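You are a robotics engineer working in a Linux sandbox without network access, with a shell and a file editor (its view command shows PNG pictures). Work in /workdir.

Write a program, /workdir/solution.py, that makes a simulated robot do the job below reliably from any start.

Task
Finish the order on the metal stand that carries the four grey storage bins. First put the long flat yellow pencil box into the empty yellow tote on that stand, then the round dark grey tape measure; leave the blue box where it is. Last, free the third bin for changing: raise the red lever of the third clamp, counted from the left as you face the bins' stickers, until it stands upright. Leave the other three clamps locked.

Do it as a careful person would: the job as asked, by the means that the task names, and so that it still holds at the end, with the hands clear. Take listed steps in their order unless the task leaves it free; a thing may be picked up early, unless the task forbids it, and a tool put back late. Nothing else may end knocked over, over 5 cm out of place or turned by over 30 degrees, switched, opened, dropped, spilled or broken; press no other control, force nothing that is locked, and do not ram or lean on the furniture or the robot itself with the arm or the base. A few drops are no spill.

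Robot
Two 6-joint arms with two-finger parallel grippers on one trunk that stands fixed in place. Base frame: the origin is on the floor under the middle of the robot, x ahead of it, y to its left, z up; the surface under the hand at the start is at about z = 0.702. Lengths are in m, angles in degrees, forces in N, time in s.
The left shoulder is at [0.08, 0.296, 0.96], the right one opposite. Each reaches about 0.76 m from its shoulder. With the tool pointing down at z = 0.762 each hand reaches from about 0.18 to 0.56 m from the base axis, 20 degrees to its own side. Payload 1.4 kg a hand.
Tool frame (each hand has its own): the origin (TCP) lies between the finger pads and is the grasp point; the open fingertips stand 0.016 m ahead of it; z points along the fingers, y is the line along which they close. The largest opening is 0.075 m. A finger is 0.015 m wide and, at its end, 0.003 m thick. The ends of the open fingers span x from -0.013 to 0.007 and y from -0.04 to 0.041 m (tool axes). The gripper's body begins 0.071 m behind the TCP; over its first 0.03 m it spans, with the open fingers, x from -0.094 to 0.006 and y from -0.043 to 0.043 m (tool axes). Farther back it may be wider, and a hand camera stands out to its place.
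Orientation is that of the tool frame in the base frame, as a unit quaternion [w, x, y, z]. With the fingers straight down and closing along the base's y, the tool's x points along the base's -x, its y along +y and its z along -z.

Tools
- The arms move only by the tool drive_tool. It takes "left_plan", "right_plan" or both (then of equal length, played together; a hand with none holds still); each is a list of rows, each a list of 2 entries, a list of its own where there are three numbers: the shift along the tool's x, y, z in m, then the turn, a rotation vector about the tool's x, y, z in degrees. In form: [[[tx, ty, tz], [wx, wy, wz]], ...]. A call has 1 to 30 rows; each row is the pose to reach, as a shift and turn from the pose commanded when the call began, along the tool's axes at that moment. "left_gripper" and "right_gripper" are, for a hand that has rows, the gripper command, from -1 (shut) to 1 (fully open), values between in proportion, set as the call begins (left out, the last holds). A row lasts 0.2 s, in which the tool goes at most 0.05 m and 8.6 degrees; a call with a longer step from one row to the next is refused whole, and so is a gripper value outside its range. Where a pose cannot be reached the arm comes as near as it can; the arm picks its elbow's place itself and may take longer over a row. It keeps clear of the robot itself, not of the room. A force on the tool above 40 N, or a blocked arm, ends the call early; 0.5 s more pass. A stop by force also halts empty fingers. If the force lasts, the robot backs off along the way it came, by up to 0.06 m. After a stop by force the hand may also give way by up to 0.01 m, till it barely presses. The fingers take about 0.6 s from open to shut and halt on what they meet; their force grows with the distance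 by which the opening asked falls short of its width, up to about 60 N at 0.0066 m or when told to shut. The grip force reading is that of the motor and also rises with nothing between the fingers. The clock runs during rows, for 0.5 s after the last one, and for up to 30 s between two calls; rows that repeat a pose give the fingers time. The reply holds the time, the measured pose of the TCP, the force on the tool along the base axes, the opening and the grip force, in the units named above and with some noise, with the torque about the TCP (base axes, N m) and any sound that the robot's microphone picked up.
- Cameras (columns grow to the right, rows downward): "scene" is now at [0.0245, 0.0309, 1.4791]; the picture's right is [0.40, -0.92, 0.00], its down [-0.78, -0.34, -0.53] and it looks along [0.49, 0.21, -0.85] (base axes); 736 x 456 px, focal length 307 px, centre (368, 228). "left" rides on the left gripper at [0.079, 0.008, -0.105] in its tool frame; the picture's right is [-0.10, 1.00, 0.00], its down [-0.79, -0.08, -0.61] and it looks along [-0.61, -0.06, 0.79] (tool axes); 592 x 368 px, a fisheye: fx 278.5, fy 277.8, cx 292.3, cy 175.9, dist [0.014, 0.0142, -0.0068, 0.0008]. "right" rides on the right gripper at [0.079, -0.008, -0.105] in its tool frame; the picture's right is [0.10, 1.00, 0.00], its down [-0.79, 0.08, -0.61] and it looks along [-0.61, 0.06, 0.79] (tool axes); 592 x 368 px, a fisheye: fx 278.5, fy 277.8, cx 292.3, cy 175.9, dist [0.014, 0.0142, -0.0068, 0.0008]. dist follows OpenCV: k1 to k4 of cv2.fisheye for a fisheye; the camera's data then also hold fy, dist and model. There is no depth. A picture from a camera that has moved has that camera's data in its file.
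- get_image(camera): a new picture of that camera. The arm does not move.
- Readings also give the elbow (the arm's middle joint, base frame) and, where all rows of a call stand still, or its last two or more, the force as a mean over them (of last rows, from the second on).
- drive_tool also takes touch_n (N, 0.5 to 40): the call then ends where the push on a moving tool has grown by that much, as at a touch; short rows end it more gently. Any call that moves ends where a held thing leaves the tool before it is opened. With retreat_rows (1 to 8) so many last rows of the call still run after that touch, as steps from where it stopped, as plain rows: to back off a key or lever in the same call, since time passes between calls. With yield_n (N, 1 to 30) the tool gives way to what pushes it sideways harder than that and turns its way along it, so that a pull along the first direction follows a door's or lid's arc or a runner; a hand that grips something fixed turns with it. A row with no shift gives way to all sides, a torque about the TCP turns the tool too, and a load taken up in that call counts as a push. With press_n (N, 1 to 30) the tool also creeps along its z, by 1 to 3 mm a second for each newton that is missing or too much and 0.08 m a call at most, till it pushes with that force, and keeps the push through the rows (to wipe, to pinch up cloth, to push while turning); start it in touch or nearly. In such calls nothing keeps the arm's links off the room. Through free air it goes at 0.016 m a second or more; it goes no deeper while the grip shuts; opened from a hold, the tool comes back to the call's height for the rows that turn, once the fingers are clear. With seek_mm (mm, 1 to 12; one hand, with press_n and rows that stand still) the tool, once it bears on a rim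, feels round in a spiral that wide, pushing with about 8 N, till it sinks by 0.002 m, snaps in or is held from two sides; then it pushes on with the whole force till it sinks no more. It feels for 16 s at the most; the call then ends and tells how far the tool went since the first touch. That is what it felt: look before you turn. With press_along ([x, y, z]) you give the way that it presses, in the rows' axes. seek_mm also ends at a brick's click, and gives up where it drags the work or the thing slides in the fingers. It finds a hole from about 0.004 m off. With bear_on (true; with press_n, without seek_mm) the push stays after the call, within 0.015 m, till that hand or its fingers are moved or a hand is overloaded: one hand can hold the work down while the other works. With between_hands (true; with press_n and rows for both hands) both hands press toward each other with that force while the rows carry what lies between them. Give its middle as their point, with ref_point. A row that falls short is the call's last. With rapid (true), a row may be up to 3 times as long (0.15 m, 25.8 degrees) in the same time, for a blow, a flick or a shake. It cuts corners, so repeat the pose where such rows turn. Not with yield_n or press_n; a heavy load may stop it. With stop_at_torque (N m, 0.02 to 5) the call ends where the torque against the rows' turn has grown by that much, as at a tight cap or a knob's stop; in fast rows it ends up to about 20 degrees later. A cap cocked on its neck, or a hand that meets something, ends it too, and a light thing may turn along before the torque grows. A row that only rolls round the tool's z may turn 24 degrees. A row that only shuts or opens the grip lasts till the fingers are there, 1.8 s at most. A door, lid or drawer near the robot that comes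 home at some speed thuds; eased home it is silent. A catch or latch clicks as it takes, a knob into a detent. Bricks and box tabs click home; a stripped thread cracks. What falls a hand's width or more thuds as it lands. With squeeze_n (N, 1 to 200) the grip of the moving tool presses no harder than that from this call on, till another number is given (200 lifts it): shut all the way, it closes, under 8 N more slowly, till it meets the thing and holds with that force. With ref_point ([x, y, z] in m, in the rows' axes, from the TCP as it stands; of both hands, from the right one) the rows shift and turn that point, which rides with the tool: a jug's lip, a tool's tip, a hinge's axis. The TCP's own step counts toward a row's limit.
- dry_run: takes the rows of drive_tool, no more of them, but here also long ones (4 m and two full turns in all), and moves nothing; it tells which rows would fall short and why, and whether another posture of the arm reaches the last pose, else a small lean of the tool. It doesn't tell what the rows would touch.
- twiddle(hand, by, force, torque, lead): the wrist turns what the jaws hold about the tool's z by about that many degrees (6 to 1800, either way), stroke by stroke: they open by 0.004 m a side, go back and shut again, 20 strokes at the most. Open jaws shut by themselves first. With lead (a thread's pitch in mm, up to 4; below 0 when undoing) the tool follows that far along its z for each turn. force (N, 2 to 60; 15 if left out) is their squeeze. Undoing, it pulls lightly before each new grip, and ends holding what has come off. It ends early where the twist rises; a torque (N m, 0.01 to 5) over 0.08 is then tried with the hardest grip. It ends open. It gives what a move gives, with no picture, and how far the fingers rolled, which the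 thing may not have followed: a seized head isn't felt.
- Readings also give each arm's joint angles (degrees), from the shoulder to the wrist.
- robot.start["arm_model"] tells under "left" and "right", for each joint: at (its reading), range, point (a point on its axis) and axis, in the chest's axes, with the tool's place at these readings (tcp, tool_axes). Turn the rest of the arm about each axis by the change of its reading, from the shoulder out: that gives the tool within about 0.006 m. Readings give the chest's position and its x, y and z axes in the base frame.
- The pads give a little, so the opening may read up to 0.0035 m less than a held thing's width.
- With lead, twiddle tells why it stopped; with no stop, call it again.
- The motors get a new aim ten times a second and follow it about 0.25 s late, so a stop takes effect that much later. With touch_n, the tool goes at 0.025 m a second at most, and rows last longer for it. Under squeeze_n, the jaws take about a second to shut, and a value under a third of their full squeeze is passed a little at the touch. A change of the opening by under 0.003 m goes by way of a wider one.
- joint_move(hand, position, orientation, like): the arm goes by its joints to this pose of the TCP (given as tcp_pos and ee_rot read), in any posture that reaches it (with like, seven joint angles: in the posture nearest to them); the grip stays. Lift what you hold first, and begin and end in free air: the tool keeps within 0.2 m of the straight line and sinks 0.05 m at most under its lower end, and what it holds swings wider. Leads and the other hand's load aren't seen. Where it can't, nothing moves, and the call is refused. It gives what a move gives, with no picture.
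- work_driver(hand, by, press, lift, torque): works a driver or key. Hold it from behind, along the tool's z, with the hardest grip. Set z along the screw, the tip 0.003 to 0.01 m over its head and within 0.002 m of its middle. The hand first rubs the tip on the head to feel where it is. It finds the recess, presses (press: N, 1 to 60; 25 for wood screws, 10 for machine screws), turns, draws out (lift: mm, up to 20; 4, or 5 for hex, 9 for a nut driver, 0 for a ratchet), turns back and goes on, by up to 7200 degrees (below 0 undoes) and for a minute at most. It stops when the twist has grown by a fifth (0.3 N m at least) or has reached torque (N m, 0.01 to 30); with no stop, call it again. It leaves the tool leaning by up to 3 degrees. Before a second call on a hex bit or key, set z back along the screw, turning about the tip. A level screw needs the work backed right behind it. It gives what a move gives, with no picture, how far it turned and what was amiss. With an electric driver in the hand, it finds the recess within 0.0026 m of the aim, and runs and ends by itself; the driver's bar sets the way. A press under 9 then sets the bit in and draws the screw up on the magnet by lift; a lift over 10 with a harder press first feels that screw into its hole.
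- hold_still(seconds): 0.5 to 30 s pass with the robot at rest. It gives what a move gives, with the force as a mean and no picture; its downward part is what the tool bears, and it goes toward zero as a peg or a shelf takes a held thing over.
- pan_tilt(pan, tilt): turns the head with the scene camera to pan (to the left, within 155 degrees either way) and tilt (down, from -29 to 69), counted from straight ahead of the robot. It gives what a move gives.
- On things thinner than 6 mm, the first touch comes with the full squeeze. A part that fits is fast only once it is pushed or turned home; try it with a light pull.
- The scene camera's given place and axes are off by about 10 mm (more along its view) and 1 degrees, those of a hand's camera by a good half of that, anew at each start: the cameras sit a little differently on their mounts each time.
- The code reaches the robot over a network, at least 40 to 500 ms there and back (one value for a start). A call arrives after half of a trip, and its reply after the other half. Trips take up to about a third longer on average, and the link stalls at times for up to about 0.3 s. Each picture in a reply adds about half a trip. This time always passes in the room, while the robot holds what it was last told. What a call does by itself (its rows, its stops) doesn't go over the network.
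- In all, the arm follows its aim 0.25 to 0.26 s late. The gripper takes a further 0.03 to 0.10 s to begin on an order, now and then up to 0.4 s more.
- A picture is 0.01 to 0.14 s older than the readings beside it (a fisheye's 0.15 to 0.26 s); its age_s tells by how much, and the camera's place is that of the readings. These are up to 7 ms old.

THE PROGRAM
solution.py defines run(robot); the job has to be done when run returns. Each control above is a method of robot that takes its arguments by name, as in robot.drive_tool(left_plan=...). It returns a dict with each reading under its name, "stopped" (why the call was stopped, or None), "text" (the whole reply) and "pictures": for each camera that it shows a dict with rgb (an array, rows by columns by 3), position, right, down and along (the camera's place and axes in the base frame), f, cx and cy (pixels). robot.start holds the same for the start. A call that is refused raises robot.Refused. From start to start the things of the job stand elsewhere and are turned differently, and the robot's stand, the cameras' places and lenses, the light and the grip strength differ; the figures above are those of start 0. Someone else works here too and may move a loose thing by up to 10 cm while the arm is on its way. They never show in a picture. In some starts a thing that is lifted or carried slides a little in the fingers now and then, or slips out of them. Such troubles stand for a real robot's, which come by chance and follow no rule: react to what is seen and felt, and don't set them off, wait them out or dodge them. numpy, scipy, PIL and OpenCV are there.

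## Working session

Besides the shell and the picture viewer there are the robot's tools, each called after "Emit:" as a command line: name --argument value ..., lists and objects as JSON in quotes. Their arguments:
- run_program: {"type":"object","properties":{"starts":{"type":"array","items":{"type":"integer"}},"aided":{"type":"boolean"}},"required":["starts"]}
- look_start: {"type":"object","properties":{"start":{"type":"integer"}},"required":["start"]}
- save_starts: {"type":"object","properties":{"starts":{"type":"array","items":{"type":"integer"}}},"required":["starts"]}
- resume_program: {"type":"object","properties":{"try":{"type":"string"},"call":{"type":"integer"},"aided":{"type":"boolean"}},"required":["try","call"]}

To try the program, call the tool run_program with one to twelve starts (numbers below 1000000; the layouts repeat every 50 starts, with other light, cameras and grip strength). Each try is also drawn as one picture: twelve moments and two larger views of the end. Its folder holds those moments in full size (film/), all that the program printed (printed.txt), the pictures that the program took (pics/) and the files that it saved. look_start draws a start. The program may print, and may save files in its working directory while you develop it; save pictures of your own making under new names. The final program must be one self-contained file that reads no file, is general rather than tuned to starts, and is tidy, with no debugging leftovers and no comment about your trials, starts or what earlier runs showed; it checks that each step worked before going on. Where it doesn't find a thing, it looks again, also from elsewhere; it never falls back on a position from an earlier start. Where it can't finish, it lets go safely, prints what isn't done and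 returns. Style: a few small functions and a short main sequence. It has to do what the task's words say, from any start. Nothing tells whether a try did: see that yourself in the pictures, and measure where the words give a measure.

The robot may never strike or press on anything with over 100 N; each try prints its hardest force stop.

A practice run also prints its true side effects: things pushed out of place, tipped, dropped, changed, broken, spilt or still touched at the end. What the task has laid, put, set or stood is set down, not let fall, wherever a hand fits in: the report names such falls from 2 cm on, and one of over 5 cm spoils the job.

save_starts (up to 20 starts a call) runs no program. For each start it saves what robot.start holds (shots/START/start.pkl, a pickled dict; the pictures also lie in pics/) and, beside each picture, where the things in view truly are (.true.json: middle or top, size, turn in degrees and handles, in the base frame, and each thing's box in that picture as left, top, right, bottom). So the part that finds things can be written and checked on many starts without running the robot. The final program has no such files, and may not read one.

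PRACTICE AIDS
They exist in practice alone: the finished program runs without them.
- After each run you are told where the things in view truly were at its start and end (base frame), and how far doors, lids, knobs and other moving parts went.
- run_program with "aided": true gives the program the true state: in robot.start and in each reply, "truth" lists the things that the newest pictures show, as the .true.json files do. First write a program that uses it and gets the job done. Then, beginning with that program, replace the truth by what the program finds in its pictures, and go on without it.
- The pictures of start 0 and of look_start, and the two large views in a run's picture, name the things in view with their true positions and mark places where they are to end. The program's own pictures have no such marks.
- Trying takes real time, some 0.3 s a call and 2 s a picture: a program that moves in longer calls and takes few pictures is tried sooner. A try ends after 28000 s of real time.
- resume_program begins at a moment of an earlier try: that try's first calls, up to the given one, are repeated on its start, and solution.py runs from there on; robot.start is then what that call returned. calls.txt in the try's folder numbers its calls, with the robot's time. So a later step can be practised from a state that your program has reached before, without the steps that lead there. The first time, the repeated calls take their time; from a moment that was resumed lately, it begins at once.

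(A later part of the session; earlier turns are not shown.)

View /tmp/a.png

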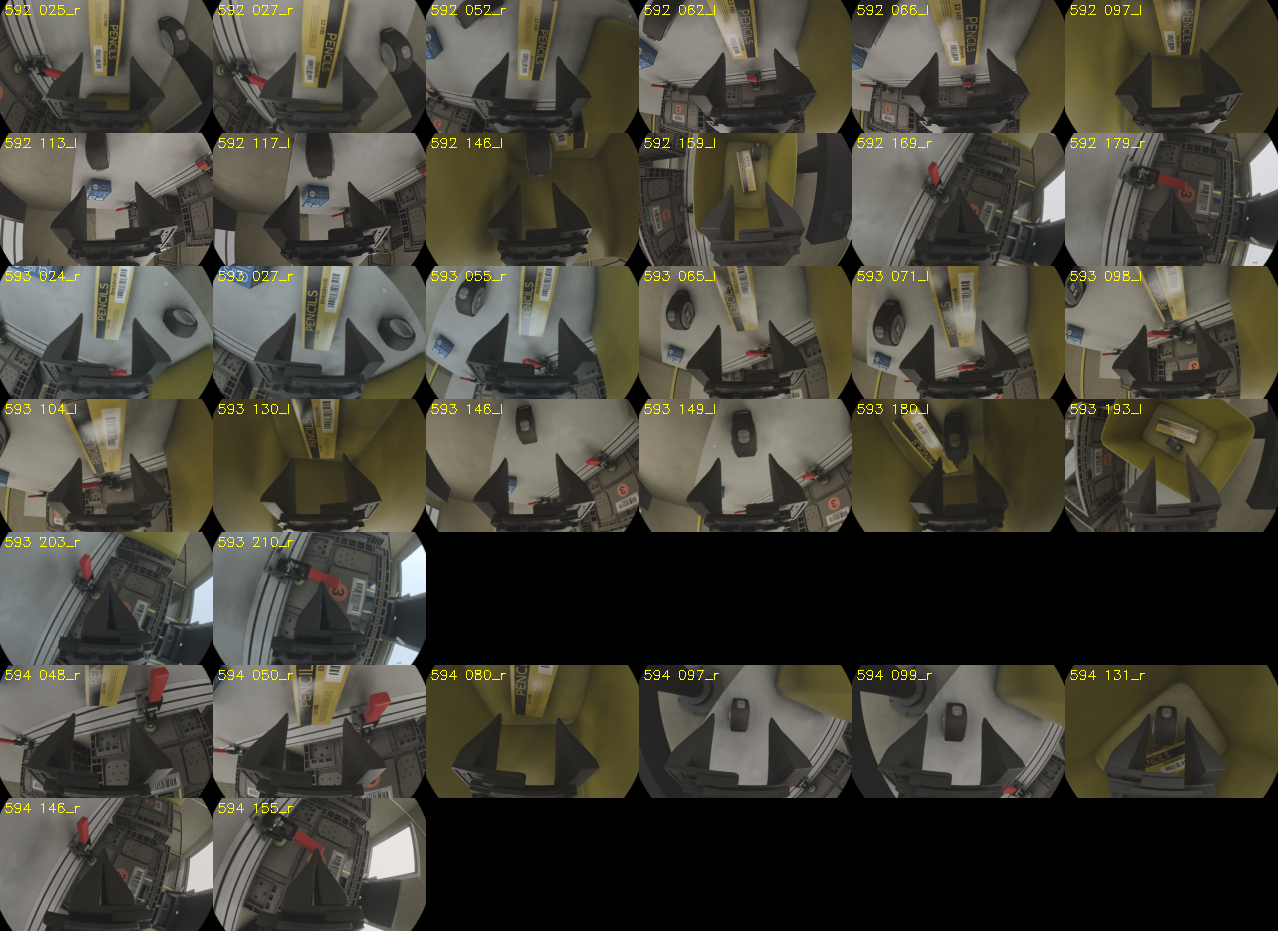

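Emit:
run_program --starts '[600,601,602,603,604,605,606,607,609,610,611,612]'

```text
start 600: the program ran to its end; ended at 365 s after 217 calls; force stops 0; side effects: none; picture: runs/108_start600/film.png
truly, at the start (base frame, m): pencil box middle [0.628, -0.231, 0.714], turned -58.0 degrees; spare tote middle [0.535, 0.202, 0.822], turned -147.0 degrees; tape measure middle [0.469, -0.118, 0.735], turned -21.0 degrees; third clamp lever middle [0.69, -0.122, 0.743], turned to -0.0 degrees (shut 0.0, open 100.0); stationery box middle [0.52, -0.388, 0.724], turned -90.0 degrees; fourth clamp lever middle [0.69, -0.606, 0.743], turned to -0.0 degrees (shut 0.0, open 100.0)
truly, at the end (base frame, m): pencil box middle [0.526, 0.172, 0.718], turned 144.0 degrees; spare tote middle [0.535, 0.202, 0.822], turned -147.0 degrees; tape measure middle [0.524, 0.289, 0.739], turned 99.0 degrees; third clamp lever middle [0.773, -0.122, 0.787], turned to 99.2 degrees (shut 0.0, open 100.0)
truly, parts that move: third clamp lever turns from 0 (shut) to 100 (open) degrees: -0 at the start, -0 to 99.2 on the way, 99.2 at the end; fourth clamp lever turns from 0 (shut) to 100 (open) degrees: -0 at the start, -0 to -0 on the way, -0 at the end; third clamp plunger slides from -1 (shut) to 24 (open) mm: 0.4 at the start, 0.4 to 21.8 on the way, 21.8 at the end; third clamp tip slides from 0 (shut) to 5 (open) mm: 2 at the start, -0 to 2 on the way, -0 at the end; fourth clamp plunger slides from -1 (shut) to 24 (open) mm: 0.4 at the start, 0.4 to 0.4 on the way, 0.4 at the end; fourth clamp tip slides from 0 (shut) to 5 (open) mm: 2 at the start, 2 to 2 on the way, 2 at the end
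The job is done.

start 601: the program ran to its end; ended at 281 s after 156 calls; force stops 0; side effects: none; picture: runs/108_start601/film.png
truly, at the start (base frame, m): pencil box middle [0.551, -0.14, 0.714], turned -160.0 degrees; spare tote middle [0.543, 0.207, 0.822], turned 100.0 degrees; tape measure middle [0.396, -0.074, 0.735], turned 113.0 degrees; third clamp lever middle [0.64, -0.022, 0.743], turned to -0.0 degrees (shut 0.0, open 100.0); stationery box middle [0.511, -0.32, 0.724], turned -90.0 degrees; fourth clamp lever middle [0.64, -0.506, 0.743], turned to -0.0 degrees (shut 0.0, open 100.0)
truly, at the end (base frame, m): pencil box middle [0.562, 0.222, 0.718], turned 173.0 degrees; spare tote middle [0.543, 0.207, 0.822], turned 100.0 degrees; tape measure middle [0.524, 0.158, 0.739], turned -154.0 degrees; third clamp lever middle [0.723, -0.022, 0.787], turned to 99.3 degrees (shut 0.0, open 100.0)
truly, parts that move: third clamp lever turns from 0 (shut) to 100 (open) degrees: -0 at the start, -0 to 99.3 on the way, 99.3 at the end; fourth clamp lever turns from 0 (shut) to 100 (open) degrees: -0 at the start, -0 to -0 on the way, -0 at the end; third clamp plunger slides from -1 (shut) to 24 (open) mm: 0.4 at the start, 0.4 to 21.8 on the way, 21.8 at the end; third clamp tip slides from 0 (shut) to 5 (open) mm: 2 at the start, -0 to 2 on the way, -0 at the end; fourth clamp plunger slides from -1 (shut) to 24 (open) mm: 0.4 at the start, 0.4 to 0.4 on the way, 0.4 at the end; fourth clamp tip slides from 0 (shut) to 5 (open) mm: 2 at the start, 2 to 2 on the way, 2 at the end; second clamp lever turns from 0 (shut) to 100 (open) degrees: -0 at the start, -0 to -0 on the way, -0 at the end
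The job is done.

start 602: the program ran to its end; ended at 618 s after 310 calls; force stops 0; side effects: none; picture: runs/108_start602/film.png
truly, at the start (base frame, m): pencil box middle [0.615, -0.345, 0.714], turned 162.0 degrees; spare tote middle [0.536, 0.115, 0.822], turned 37.0 degrees; tape measure middle [0.495, -0.181, 0.735], turned 75.0 degrees; third clamp lever middle [0.69, -0.122, 0.743], turned to -0.0 degrees (shut 0.0, open 100.0); stationery box middle [0.52, -0.494, 0.724], turned -90.0 degrees; second clamp lever middle [0.69, 0.354, 0.743], turned to -0.0 degrees (shut 0.0, open 100.0); fourth clamp lever middle [0.69, -0.606, 0.743], turned to -0.0 degrees (shut 0.0, open 100.0); second clamp plunger middle [0.797, 0.354, 0.73], slid to 0.0004 (shut -0.001, open 0.024)
truly, at the end (base frame, m): pencil box middle [0.542, 0.102, 0.718], turned -42.0 degrees; spare tote middle [0.536, 0.115, 0.822], turned 37.0 degrees; tape measure middle [0.541, 0.102, 0.747], turned 139.0 degrees; third clamp lever middle [0.773, -0.122, 0.788], turned to 99.0 degrees (shut 0.0, open 100.0)
truly, parts that move: third clamp lever turns from 0 (shut) to 100 (open) degrees: -0 at the start, -0 to 99 on the way, 99 at the end; second clamp lever turns from 0 (shut) to 100 (open) degrees: -0 at the start, -0 to -0 on the way, -0 at the end; fourth clamp lever turns from 0 (shut) to 100 (open) degrees: -0 at the start, -0 to -0 on the way, -0 at the end; second clamp plunger slides from -1 (shut) to 24 (open) mm: 0.4 at the start, 0.4 to 0.4 on the way, 0.4 at the end; third clamp plunger slides from -1 (shut) to 24 (open) mm: 0.4 at the start, 0.4 to 21.7 on the way, 21.7 at the end; third clamp tip slides from 0 (shut) to 5 (open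) mm: 2 at the start, -0 to 2 on the way, -0 at the end; fourth clamp tip slides from 0 (shut) to 5 (open) mm: 2 at the start, 2 to 2 on the way, 2 at the end; fourth clamp plunger slides from -1 (shut) to 24 (open) mm: 0.4 at the start, 0.4 to 0.4 on the way, 0.4 at the end
Setback: the pencil box slipped out of the fingers
Setback: the tape measure slipped out of the fingers
The job is done.

start 603: the program ran to its end; ended at 365 s after 192 calls; force stops 0; side effects: none; picture: runs/108_start603/film.png
truly, at the start (base frame, m): pencil box middle [0.431, -0.2, 0.714], turned -5.0 degrees; spare tote middle [0.522, 0.158, 0.822], turned 5.0 degrees; tape measure middle [0.304, -0.044, 0.735], turned -144.0 degrees; third clamp lever middle [0.59, -0.072, 0.743], turned to -0.0 degrees (shut 0.0, open 100.0); stationery box middle [0.453, -0.37, 0.724], turned -90.0 degrees; second clamp lever middle [0.59, 0.404, 0.743], turned to -0.0 degrees (shut 0.0, open 100.0); fourth clamp lever middle [0.59, -0.556, 0.743], turned to -0.0 degrees (shut 0.0, open 100.0); second clamp plunger middle [0.697, 0.404, 0.73], slid to 0.0004 (shut -0.001, open 0.024); second clamp tip middle [0.741, 0.404, 0.73], slid to 0.002 (shut 0.0, open 0.005); third clamp plunger middle [0.697, -0.072, 0.73], slid to 0.0004 (shut -0.001, open 0.024); fourth clamp plunger middle [0.697, -0.556, 0.73], slid to 0.0004 (shut -0.001, open 0.024); third clamp tip middle [0.741, -0.072, 0.73], slid to 0.002 (shut 0.0, open 0.005)
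truly, at the end (base frame, m): pencil box middle [0.503, 0.134, 0.718], turned 112.0 degrees; spare tote middle [0.522, 0.158, 0.822], turned 5.0 degrees; tape measure middle [0.54, 0.24, 0.739], turned -116.0 degrees; third clamp lever middle [0.673, -0.072, 0.787], turned to 99.2 degrees (shut 0.0, open 100.0)
truly, parts that move: third clamp lever turns from 0 (shut) to 100 (open) degrees: -0 at the start, -0 to 99.2 on the way, 99.2 at the end; second clamp lever turns from 0 (shut) to 100 (open) degrees: -0 at the start, -0 to -0 on the way, -0 at the end; fourth clamp lever turns from 0 (shut) to 100 (open) degrees: -0 at the start, -0 to -0 on the way, -0 at the end; second clamp plunger slides from -1 (shut) to 24 (open) mm: 0.4 at the start, 0.4 to 0.4 on the way, 0.4 at the end; second clamp tip slides from 0 (shut) to 5 (open) mm: 2 at the start, 2 to 2 on the way, 2 at the end; third clamp plunger slides from -1 (shut) to 24 (open) mm: 0.4 at the start, 0.4 to 21.7 on the way, 21.7 at the end; fourth clamp plunger slides from -1 (shut) to 24 (open) mm: 0.4 at the start, 0.4 to 0.4 on the way, 0.4 at the end; third clamp tip slides from 0 (shut) to 5 (open) mm: 2 at the start, -0 to 2 on the way, -0 at the end
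Setback: the pencil box slipped out of the fingers
Setback: the pencil box slipped out of the fingers
The job is done.

start 604: the program ran to its end; ended at 237 s after 144 calls; force stops 0; side effects: none; picture: runs/108_start604/film.png
truly, at the start (base frame, m): pencil box middle [0.529, -0.245, 0.714], turned -174.0 degrees; spare tote middle [0.523, 0.088, 0.822], turned 85.0 degrees; tape measure middle [0.484, -0.12, 0.735], turned -159.0 degrees; third clamp lever middle [0.69, -0.072, 0.743], turned to -0.0 degrees (shut 0.0, open 100.0); stationery box middle [0.52, -0.418, 0.724], turned -90.0 degrees; second clamp lever middle [0.69, 0.404, 0.743], turned to -0.0 degrees (shut 0.0, open 100.0); fourth clamp lever middle [0.69, -0.556, 0.743], turned to -0.0 degrees (shut 0.0, open 100.0); second clamp plunger middle [0.797, 0.404, 0.73], slid to 0.0004 (shut -0.001, open 0.024)
truly, at the end (base frame, m): pencil box middle [0.518, 0.104, 0.718], turned -156.0 degrees; spare tote middle [0.523, 0.088, 0.822], turned 85.0 degrees; tape measure middle [0.426, 0.152, 0.739], turned -50.0 degrees; third clamp lever middle [0.773, -0.072, 0.788], turned to 99.1 degrees (shut 0.0, open 100.0)
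truly, parts that move: third clamp lever turns from 0 (shut) to 100 (open) degrees: -0 at the start, -0 to 99.1 on the way, 99.1 at the end; second clamp lever turns from 0 (shut) to 100 (open) degrees: -0 at the start, -0 to -0 on the way, -0 at the end; fourth clamp lever turns from 0 (shut) to 100 (open) degrees: -0 at the start, -0 to -0 on the way, -0 at the end; second clamp plunger slides from -1 (shut) to 24 (open) mm: 0.4 at the start, 0.4 to 0.4 on the way, 0.4 at the end; third clamp plunger slides from -1 (shut) to 24 (open) mm: 0.4 at the start, 0.4 to 21.7 on the way, 21.7 at the end; third clamp tip slides from 0 (shut) to 5 (open) mm: 2 at the start, -0 to 2 on the way, -0 at the end; fourth clamp plunger slides from -1 (shut) to 24 (open) mm: 0.4 at the start, 0.4 to 0.4 on the way, 0.4 at the end; fourth clamp tip slides from 0 (shut) to 5 (open) mm: 2 at the start, 2 to 2 on the way, 2 at the end
Setback: the pencil box slipped out of the fingers
The job is done.

start 605: the program ran to its end; ended at 256 s after 146 calls; force stops 0; side effects: none; picture: runs/108_start605/film.png
truly, at the start (base frame, m): pencil box middle [0.568, -0.192, 0.714], turned 160.0 degrees; spare tote middle [0.542, 0.342, 0.822], turned 67.0 degrees; tape measure middle [0.437, -0.052, 0.735], turned -170.0 degrees; third clamp lever middle [0.64, -0.022, 0.743], turned to -0.0 degrees (shut 0.0, open 100.0); stationery box middle [0.51, -0.32, 0.724], turned -90.0 degrees; fourth clamp lever middle [0.64, -0.506, 0.743], turned to -0.0 degrees (shut 0.0, open 100.0); fourth clamp plunger middle [0.747, -0.506, 0.73], slid to 0.0004 (shut -0.001, open 0.024); third clamp plunger middle [0.747, -0.022, 0.73], slid to 0.0004 (shut -0.001, open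 0.024)
truly, at the end (base frame, m): pencil box middle [0.535, 0.327, 0.718], turned 170.0 degrees; spare tote middle [0.542, 0.342, 0.822], turned 67.0 degrees; tape measure middle [0.483, 0.417, 0.739], turned -56.0 degrees; third clamp lever middle [0.723, -0.022, 0.788], turned to 99.1 degrees (shut 0.0, open 100.0)
truly, parts that move: third clamp lever turns from 0 (shut) to 100 (open) degrees: -0 at the start, -0 to 99.1 on the way, 99.1 at the end; fourth clamp lever turns from 0 (shut) to 100 (open) degrees: -0 at the start, -0 to -0 on the way, -0 at the end; fourth clamp plunger slides from -1 (shut) to 24 (open) mm: 0.4 at the start, 0.4 to 0.4 on the way, 0.4 at the end; third clamp plunger slides from -1 (shut) to 24 (open) mm: 0.4 at the start, 0.4 to 21.7 on the way, 21.7 at the end; third clamp tip slides from 0 (shut) to 5 (open) mm: 2 at the start, -0 to 2 on the way, -0 at the end; fourth clamp tip slides from 0 (shut) to 5 (open) mm: 2 at the start, 2 to 2 on the way, 2 at the end
The job is done.

start 606: the program ran to its end; ended at 252 s after 154 calls; force stops 0; side effects: none; picture: runs/108_start606/film.png
truly, at the start (base frame, m): pencil box middle [0.585, -0.074, 0.714], turned -67.0 degrees; spare tote middle [0.51, 0.178, 0.822], turned 93.0 degrees; tape measure middle [0.354, -0.011, 0.735], turned -44.0 degrees; third clamp lever middle [0.64, -0.022, 0.743], turned to -0.0 degrees (shut 0.0, open 100.0); stationery box middle [0.47, -0.286, 0.724], turned -90.0 degrees
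truly, at the end (base frame, m): pencil box middle [0.53, 0.186, 0.718], turned -12.0 degrees; spare tote middle [0.511, 0.177, 0.822], turned 93.0 degrees; tape measure middle [0.468, 0.122, 0.739], turned 18.0 degrees; third clamp lever middle [0.723, -0.022, 0.788], turned to 99.0 degrees (shut 0.0, open 100.0)
truly, parts that move: third clamp lever turns from 0 (shut) to 100 (open) degrees: -0 at the start, -0 to 99 on the way, 99 at the end; third clamp plunger slides from -1 (shut) to 24 (open) mm: 0.4 at the start, 0.4 to 21.7 on the way, 21.7 at the end; third clamp tip slides from 0 (shut) to 5 (open) mm: 2 at the start, -0 to 2 on the way, -0 at the end; fourth clamp lever turns from 0 (shut) to 100 (open) degrees: -0 at the start, -0 to -0 on the way, -0 at the end; second clamp lever turns from 0 (shut) to 100 (open) degrees: -0 at the start, -0 to -0 on the way, -0 at the end; second clamp plunger slides from -1 (shut) to 24 (open) mm: 0.4 at the start, 0.4 to 0.4 on the way, 0.4 at the end; second clamp tip slides from 0 (shut) to 5 (open) mm: 2 at the start, 2 to 2 on the way, 2 at the end
The job is done.

start 607: the program ran to its end; ended at 241 s after 149 calls; force stops 0; side effects: none; picture: runs/108_start607/film.png
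truly, at the start (base frame, m): pencil box middle [0.487, -0.16, 0.714], turned 55.0 degrees; spare tote middle [0.454, 0.273, 0.822], turned -2.0 degrees; tape measure middle [0.447, -0.024, 0.735], turned 153.0 degrees; third clamp lever middle [0.59, -0.022, 0.743], turned to -0.0 degrees (shut 0.0, open 100.0); stationery box middle [0.502, -0.32, 0.724], turned -90.0 degrees; fourth clamp lever middle [0.59, -0.506, 0.743], turned to -0.0 degrees (shut 0.0, open 100.0); third clamp plunger middle [0.697, -0.022, 0.73], slid to 0.0004 (shut -0.001, open 0.024)
truly, at the end (base frame, m): pencil box middle [0.469, 0.24, 0.718], turned -109.0 degrees; spare tote middle [0.454, 0.273, 0.822], turned -2.0 degrees; tape measure middle [0.424, 0.331, 0.739], turned -92.0 degrees; third clamp lever middle [0.673, -0.022, 0.788], turned to 99.1 degrees (shut 0.0, open 100.0)
truly, parts that move: third clamp lever turns from 0 (shut) to 100 (open) degrees: -0 at the start, -0 to 99.1 on the way, 99.1 at the end; fourth clamp lever turns from 0 (shut) to 100 (open) degrees: -0 at the start, -0 to -0 on the way, -0 at the end; third clamp plunger slides from -1 (shut) to 24 (open) mm: 0.4 at the start, 0.4 to 21.7 on the way, 21.7 at the end; third clamp tip slides from 0 (shut) to 5 (open) mm: 2 at the start, -0 to 2 on the way, -0 at the end; fourth clamp plunger slides from -1 (shut) to 24 (open) mm: 0.4 at the start, 0.4 to 0.4 on the way, 0.4 at the end; fourth clamp tip slides from 0 (shut) to 5 (open) mm: 2 at the start, 2 to 2 on the way, 2 at the end
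The job is done.

start 609: the program ran to its end; ended at 277 s after 149 calls; force stops 0; side effects: none; picture: runs/108_start609/film.png
truly, at the start (base frame, m): pencil box middle [0.53, -0.188, 0.714], turned -164.0 degrees; spare tote middle [0.476, 0.196, 0.822], turned -17.0 degrees; tape measure middle [0.37, -0.126, 0.735], turned -132.0 degrees; third clamp lever middle [0.59, -0.072, 0.743], turned to -0.0 degrees (shut 0.0, open 100.0); stationery box middle [0.473, -0.37, 0.724], turned -90.0 degrees; fourth clamp lever middle [0.59, -0.556, 0.743], turned to -0.0 degrees (shut 0.0, open 100.0); third clamp plunger middle [0.697, -0.072, 0.73], slid to 0.0004 (shut -0.001, open 0.024); fourth clamp plunger middle [0.697, -0.556, 0.73], slid to 0.0004 (shut -0.001, open 0.024); third clamp tip middle [0.741, -0.072, 0.73], slid to 0.002 (shut 0.0, open 0.005)
truly, at the end (base frame, m): pencil box middle [0.483, 0.187, 0.718], turned -126.0 degrees; spare tote middle [0.476, 0.196, 0.822], turned -17.0 degrees; tape measure middle [0.46, 0.266, 0.739], turned 69.0 degrees; third clamp lever middle [0.673, -0.072, 0.787], turned to 99.2 degrees (shut 0.0, open 100.0)
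truly, parts that move: third clamp lever turns from 0 (shut) to 100 (open) degrees: -0 at the start, -0 to 99.2 on the way, 99.2 at the end; fourth clamp lever turns from 0 (shut) to 100 (open) degrees: -0 at the start, -0 to -0 on the way, -0 at the end; third clamp plunger slides from -1 (shut) to 24 (open) mm: 0.4 at the start, 0.4 to 21.7 on the way, 21.7 at the end; fourth clamp plunger slides from -1 (shut) to 24 (open) mm: 0.4 at the start, 0.4 to 0.4 on the way, 0.4 at the end; third clamp tip slides from 0 (shut) to 5 (open) mm: 2 at the start, -0 to 2 on the way, -0 at the end; fourth clamp tip slides from 0 (shut) to 5 (open) mm: 2 at the start, 2 to 2 on the way, 2 at the end
The job is done.

start 610: the program ran to its end; ended at 368 s after 217 calls; force stops 0; side effects: none; picture: runs/108_start610/film.png
truly, at the start (base frame, m): pencil box middle [0.494, -0.314, 0.714], turned 23.0 degrees; spare tote middle [0.562, 0.13, 0.822], turned -13.0 degrees; tape measure middle [0.447, -0.157, 0.735], turned -14.0 degrees; third clamp lever middle [0.64, -0.072, 0.743], turned to -0.0 degrees (shut 0.0, open 100.0); stationery box middle [0.47, -0.464, 0.724], turned -90.0 degrees; second clamp lever middle [0.64, 0.404, 0.743], turned to -0.0 degrees (shut 0.0, open 100.0); fourth clamp lever middle [0.64, -0.556, 0.743], turned to -0.0 degrees (shut 0.0, open 100.0)
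truly, at the end (base frame, m): pencil box middle [0.568, 0.115, 0.718], turned -86.0 degrees; spare tote middle [0.563, 0.132, 0.822], turned -12.0 degrees; tape measure middle [0.514, 0.042, 0.739], turned 79.0 degrees; third clamp lever middle [0.723, -0.072, 0.787], turned to 99.4 degrees (shut 0.0, open 100.0); stationery box middle [0.47, -0.464, 0.724], turned -90.0 degrees
truly, parts that move: third clamp lever turns from 0 (shut) to 100 (open) degrees: -0 at the start, -0 to 99.4 on the way, 99.4 at the end; second clamp lever turns from 0 (shut) to 100 (open) degrees: -0 at the start, -0 to -0 on the way, -0 at the end; fourth clamp lever turns from 0 (shut) to 100 (open) degrees: -0 at the start, -0 to -0 on the way, -0 at the end; fourth clamp plunger slides from -1 (shut) to 24 (open) mm: 0.4 at the start, 0.4 to 0.4 on the way, 0.4 at the end; fourth clamp tip slides from 0 (shut) to 5 (open) mm: 2 at the start, 2 to 2 on the way, 2 at the end; third clamp plunger slides from -1 (shut) to 24 (open) mm: 0.4 at the start, 0.4 to 21.8 on the way, 21.8 at the end; third clamp tip slides from 0 (shut) to 5 (open) mm: 2 at the start, -0 to 2 on the way, -0 at the end
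The job is done.

start 611: the program ran to its end; ended at 282 s after 189 calls; force stops 0; side effects: none; picture: runs/108_start611/film.png
truly, at the start (base frame, m): pencil box middle [0.557, -0.208, 0.714], turned -96.0 degrees; spare tote middle [0.551, 0.175, 0.822], turned 54.0 degrees; tape measure middle [0.447, -0.138, 0.735], turned 167.0 degrees; third clamp lever middle [0.64, -0.072, 0.743], turned to -0.0 degrees (shut 0.0, open 100.0); stationery box middle [0.555, -0.37, 0.724], turned -90.0 degrees; fourth clamp lever middle [0.64, -0.556, 0.743], turned to -0.0 degrees (shut 0.0, open 100.0); second clamp lever middle [0.64, 0.404, 0.743], turned to -0.0 degrees (shut 0.0, open 100.0); third clamp plunger middle [0.747, -0.072, 0.73], slid to 0.0004 (shut -0.001, open 0.024)
truly, at the end (base frame, m): pencil box middle [0.553, 0.144, 0.718], turned -18.0 degrees; spare tote middle [0.551, 0.175, 0.822], turned 54.0 degrees; tape measure middle [0.487, 0.267, 0.739], turned -78.0 degrees; third clamp lever middle [0.723, -0.072, 0.787], turned to 99.2 degrees (shut 0.0, open 100.0)
truly, parts that move: third clamp lever turns from 0 (shut) to 100 (open) degrees: -0 at the start, -0 to 99.2 on the way, 99.2 at the end; fourth clamp lever turns from 0 (shut) to 100 (open) degrees: -0 at the start, -0 to -0 on the way, -0 at the end; second clamp lever turns from 0 (shut) to 100 (open) degrees: -0 at the start, -0 to -0 on the way, -0 at the end; third clamp plunger slides from -1 (shut) to 24 (open) mm: 0.4 at the start, 0.4 to 21.8 on the way, 21.8 at the end; third clamp tip slides from 0 (shut) to 5 (open) mm: 2 at the start, -0 to 2 on the way, -0 at the end; fourth clamp plunger slides from -1 (shut) to 24 (open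) mm: 0.4 at the start, 0.4 to 0.4 on the way, 0.4 at the end; fourth clamp tip slides from 0 (shut) to 5 (open) mm: 2 at the start, 2 to 2 on the way, 2 at the end
The job is done.

start 612: the program ran to its end; ended at 401 s after 217 calls; force stops 0; side effects: none; picture: runs/108_start612/film.png
truly, at the start (base frame, m): pencil box middle [0.549, -0.241, 0.714], turned -156.0 degrees; spare tote middle [0.533, 0.21, 0.822], turned 163.0 degrees; tape measure middle [0.469, -0.112, 0.735], turned 72.0 degrees; third clamp lever middle [0.69, -0.072, 0.743], turned to -0.0 degrees (shut 0.0, open 100.0); stationery box middle [0.47, -0.37, 0.724], turned -90.0 degrees; fourth clamp lever middle [0.69, -0.556, 0.743], turned to -0.0 degrees (shut 0.0, open 100.0)
truly, at the end (base frame, m): pencil box middle [0.55, 0.221, 0.718], turned 57.0 degrees; spare tote middle [0.533, 0.21, 0.822], turned 163.0 degrees; tape measure middle [0.53, 0.313, 0.739], turned -110.0 degrees; third clamp lever middle [0.773, -0.072, 0.788], turned to 99.1 degrees (shut 0.0, open 100.0)
truly, parts that move: third clamp lever turns from 0 (shut) to 100 (open) degrees: -0 at the start, -0 to 99.1 on the way, 99.1 at the end; fourth clamp lever turns from 0 (shut) to 100 (open) degrees: -0 at the start, -0 to -0 on the way, -0 at the end; third clamp plunger slides from -1 (shut) to 24 (open) mm: 0.4 at the start, 0.4 to 21.7 on the way, 21.7 at the end; third clamp tip slides from 0 (shut) to 5 (open) mm: 2 at the start, -0 to 2 on the way, -0 at the end; fourth clamp plunger slides from -1 (shut) to 24 (open) mm: 0.4 at the start, 0.4 to 0.4 on the way, 0.4 at the end; fourth clamp tip slides from 0 (shut) to 5 (open) mm: 2 at the start, 2 to 2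 on the way, 2 at the end; second clamp plunger slides from -1 (shut) to 24 (open) mm: 0.4 at the start, 0.4 to 0.4 on the way, 0.4 at the end; second clamp tip slides from 0 (shut) to 5 (open) mm: 2 at the start, 2 to 2 on the way, 2 at the end
The job is done.
```

View /workdir/runs/108_start602/film.png

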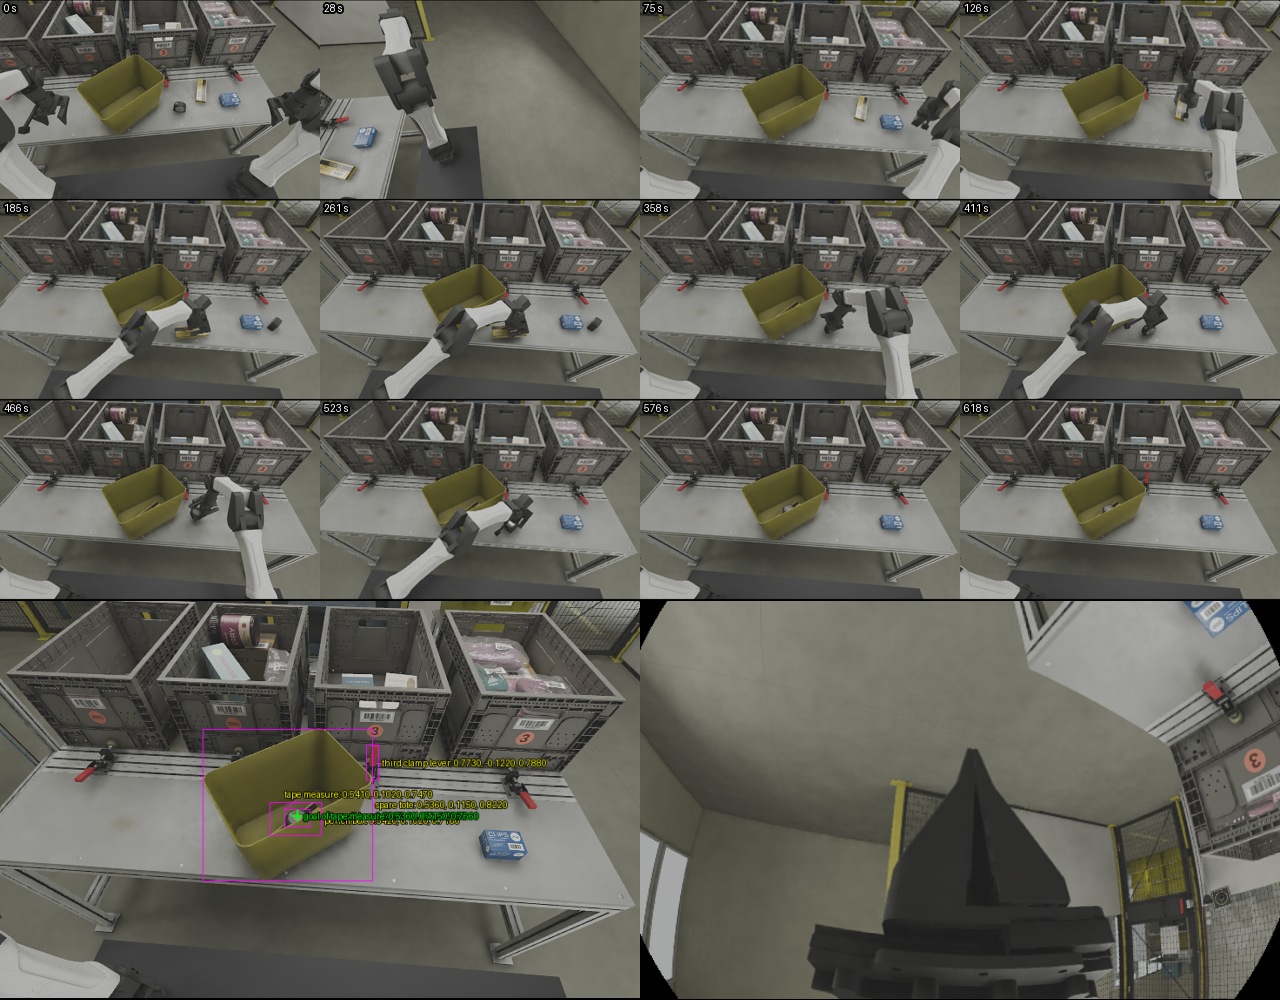

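```bash
cd /workdir && cat src/[a-e]_*.py | diff - solution.py && cmp solution.py runs/108_start612/solution.py && echo "clean, same as tested"; wc -l solution.py; awk 'length>112' solution.py | wc -l; grep -nE "open\(|truth|pickle|imwrite|trial|start [0-9]|earlier|print\(" solution.py; python -m pyflakes solution.py 2>&1 | head; echo "slips in:"; grep -l "slipped" runs/10[278]_*/printed.txt | tr '\n' ' '; cat runs/10[278]_*/printed.txt | cut -c1-70 | sort | uniq -c
```

```text
clean, same as tested
1363 solution.py
0
785:        trial = moved(change)
786:        return dot(view.pixels(trial.p + local @ trial.R.T) - edges, outward)
1113:            print(f"Setback: {trouble}")
1363:    print("Not done: " + "; ".join(what for what, _ in steps) if steps else "The job is done.")
python3.13: No module named pyflakes
slips in:
runs/102_start580/printed.txt runs/102_start586/printed.txt runs/107_start589/printed.txt runs/107_start593/printed.txt runs/108_start602/printed.txt runs/108_start603/printed.txt runs/108_start604/printed.txt       1 Setback: stopped in row 1 (right hand): the force on the tool passed i
     10 Setback: the pencil box slipped out of the fingers
      2 Setback: the tape measure does not show where it was set down
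      1 Setback: the tape measure slipped out of the fingers
     36 The job is done.
```

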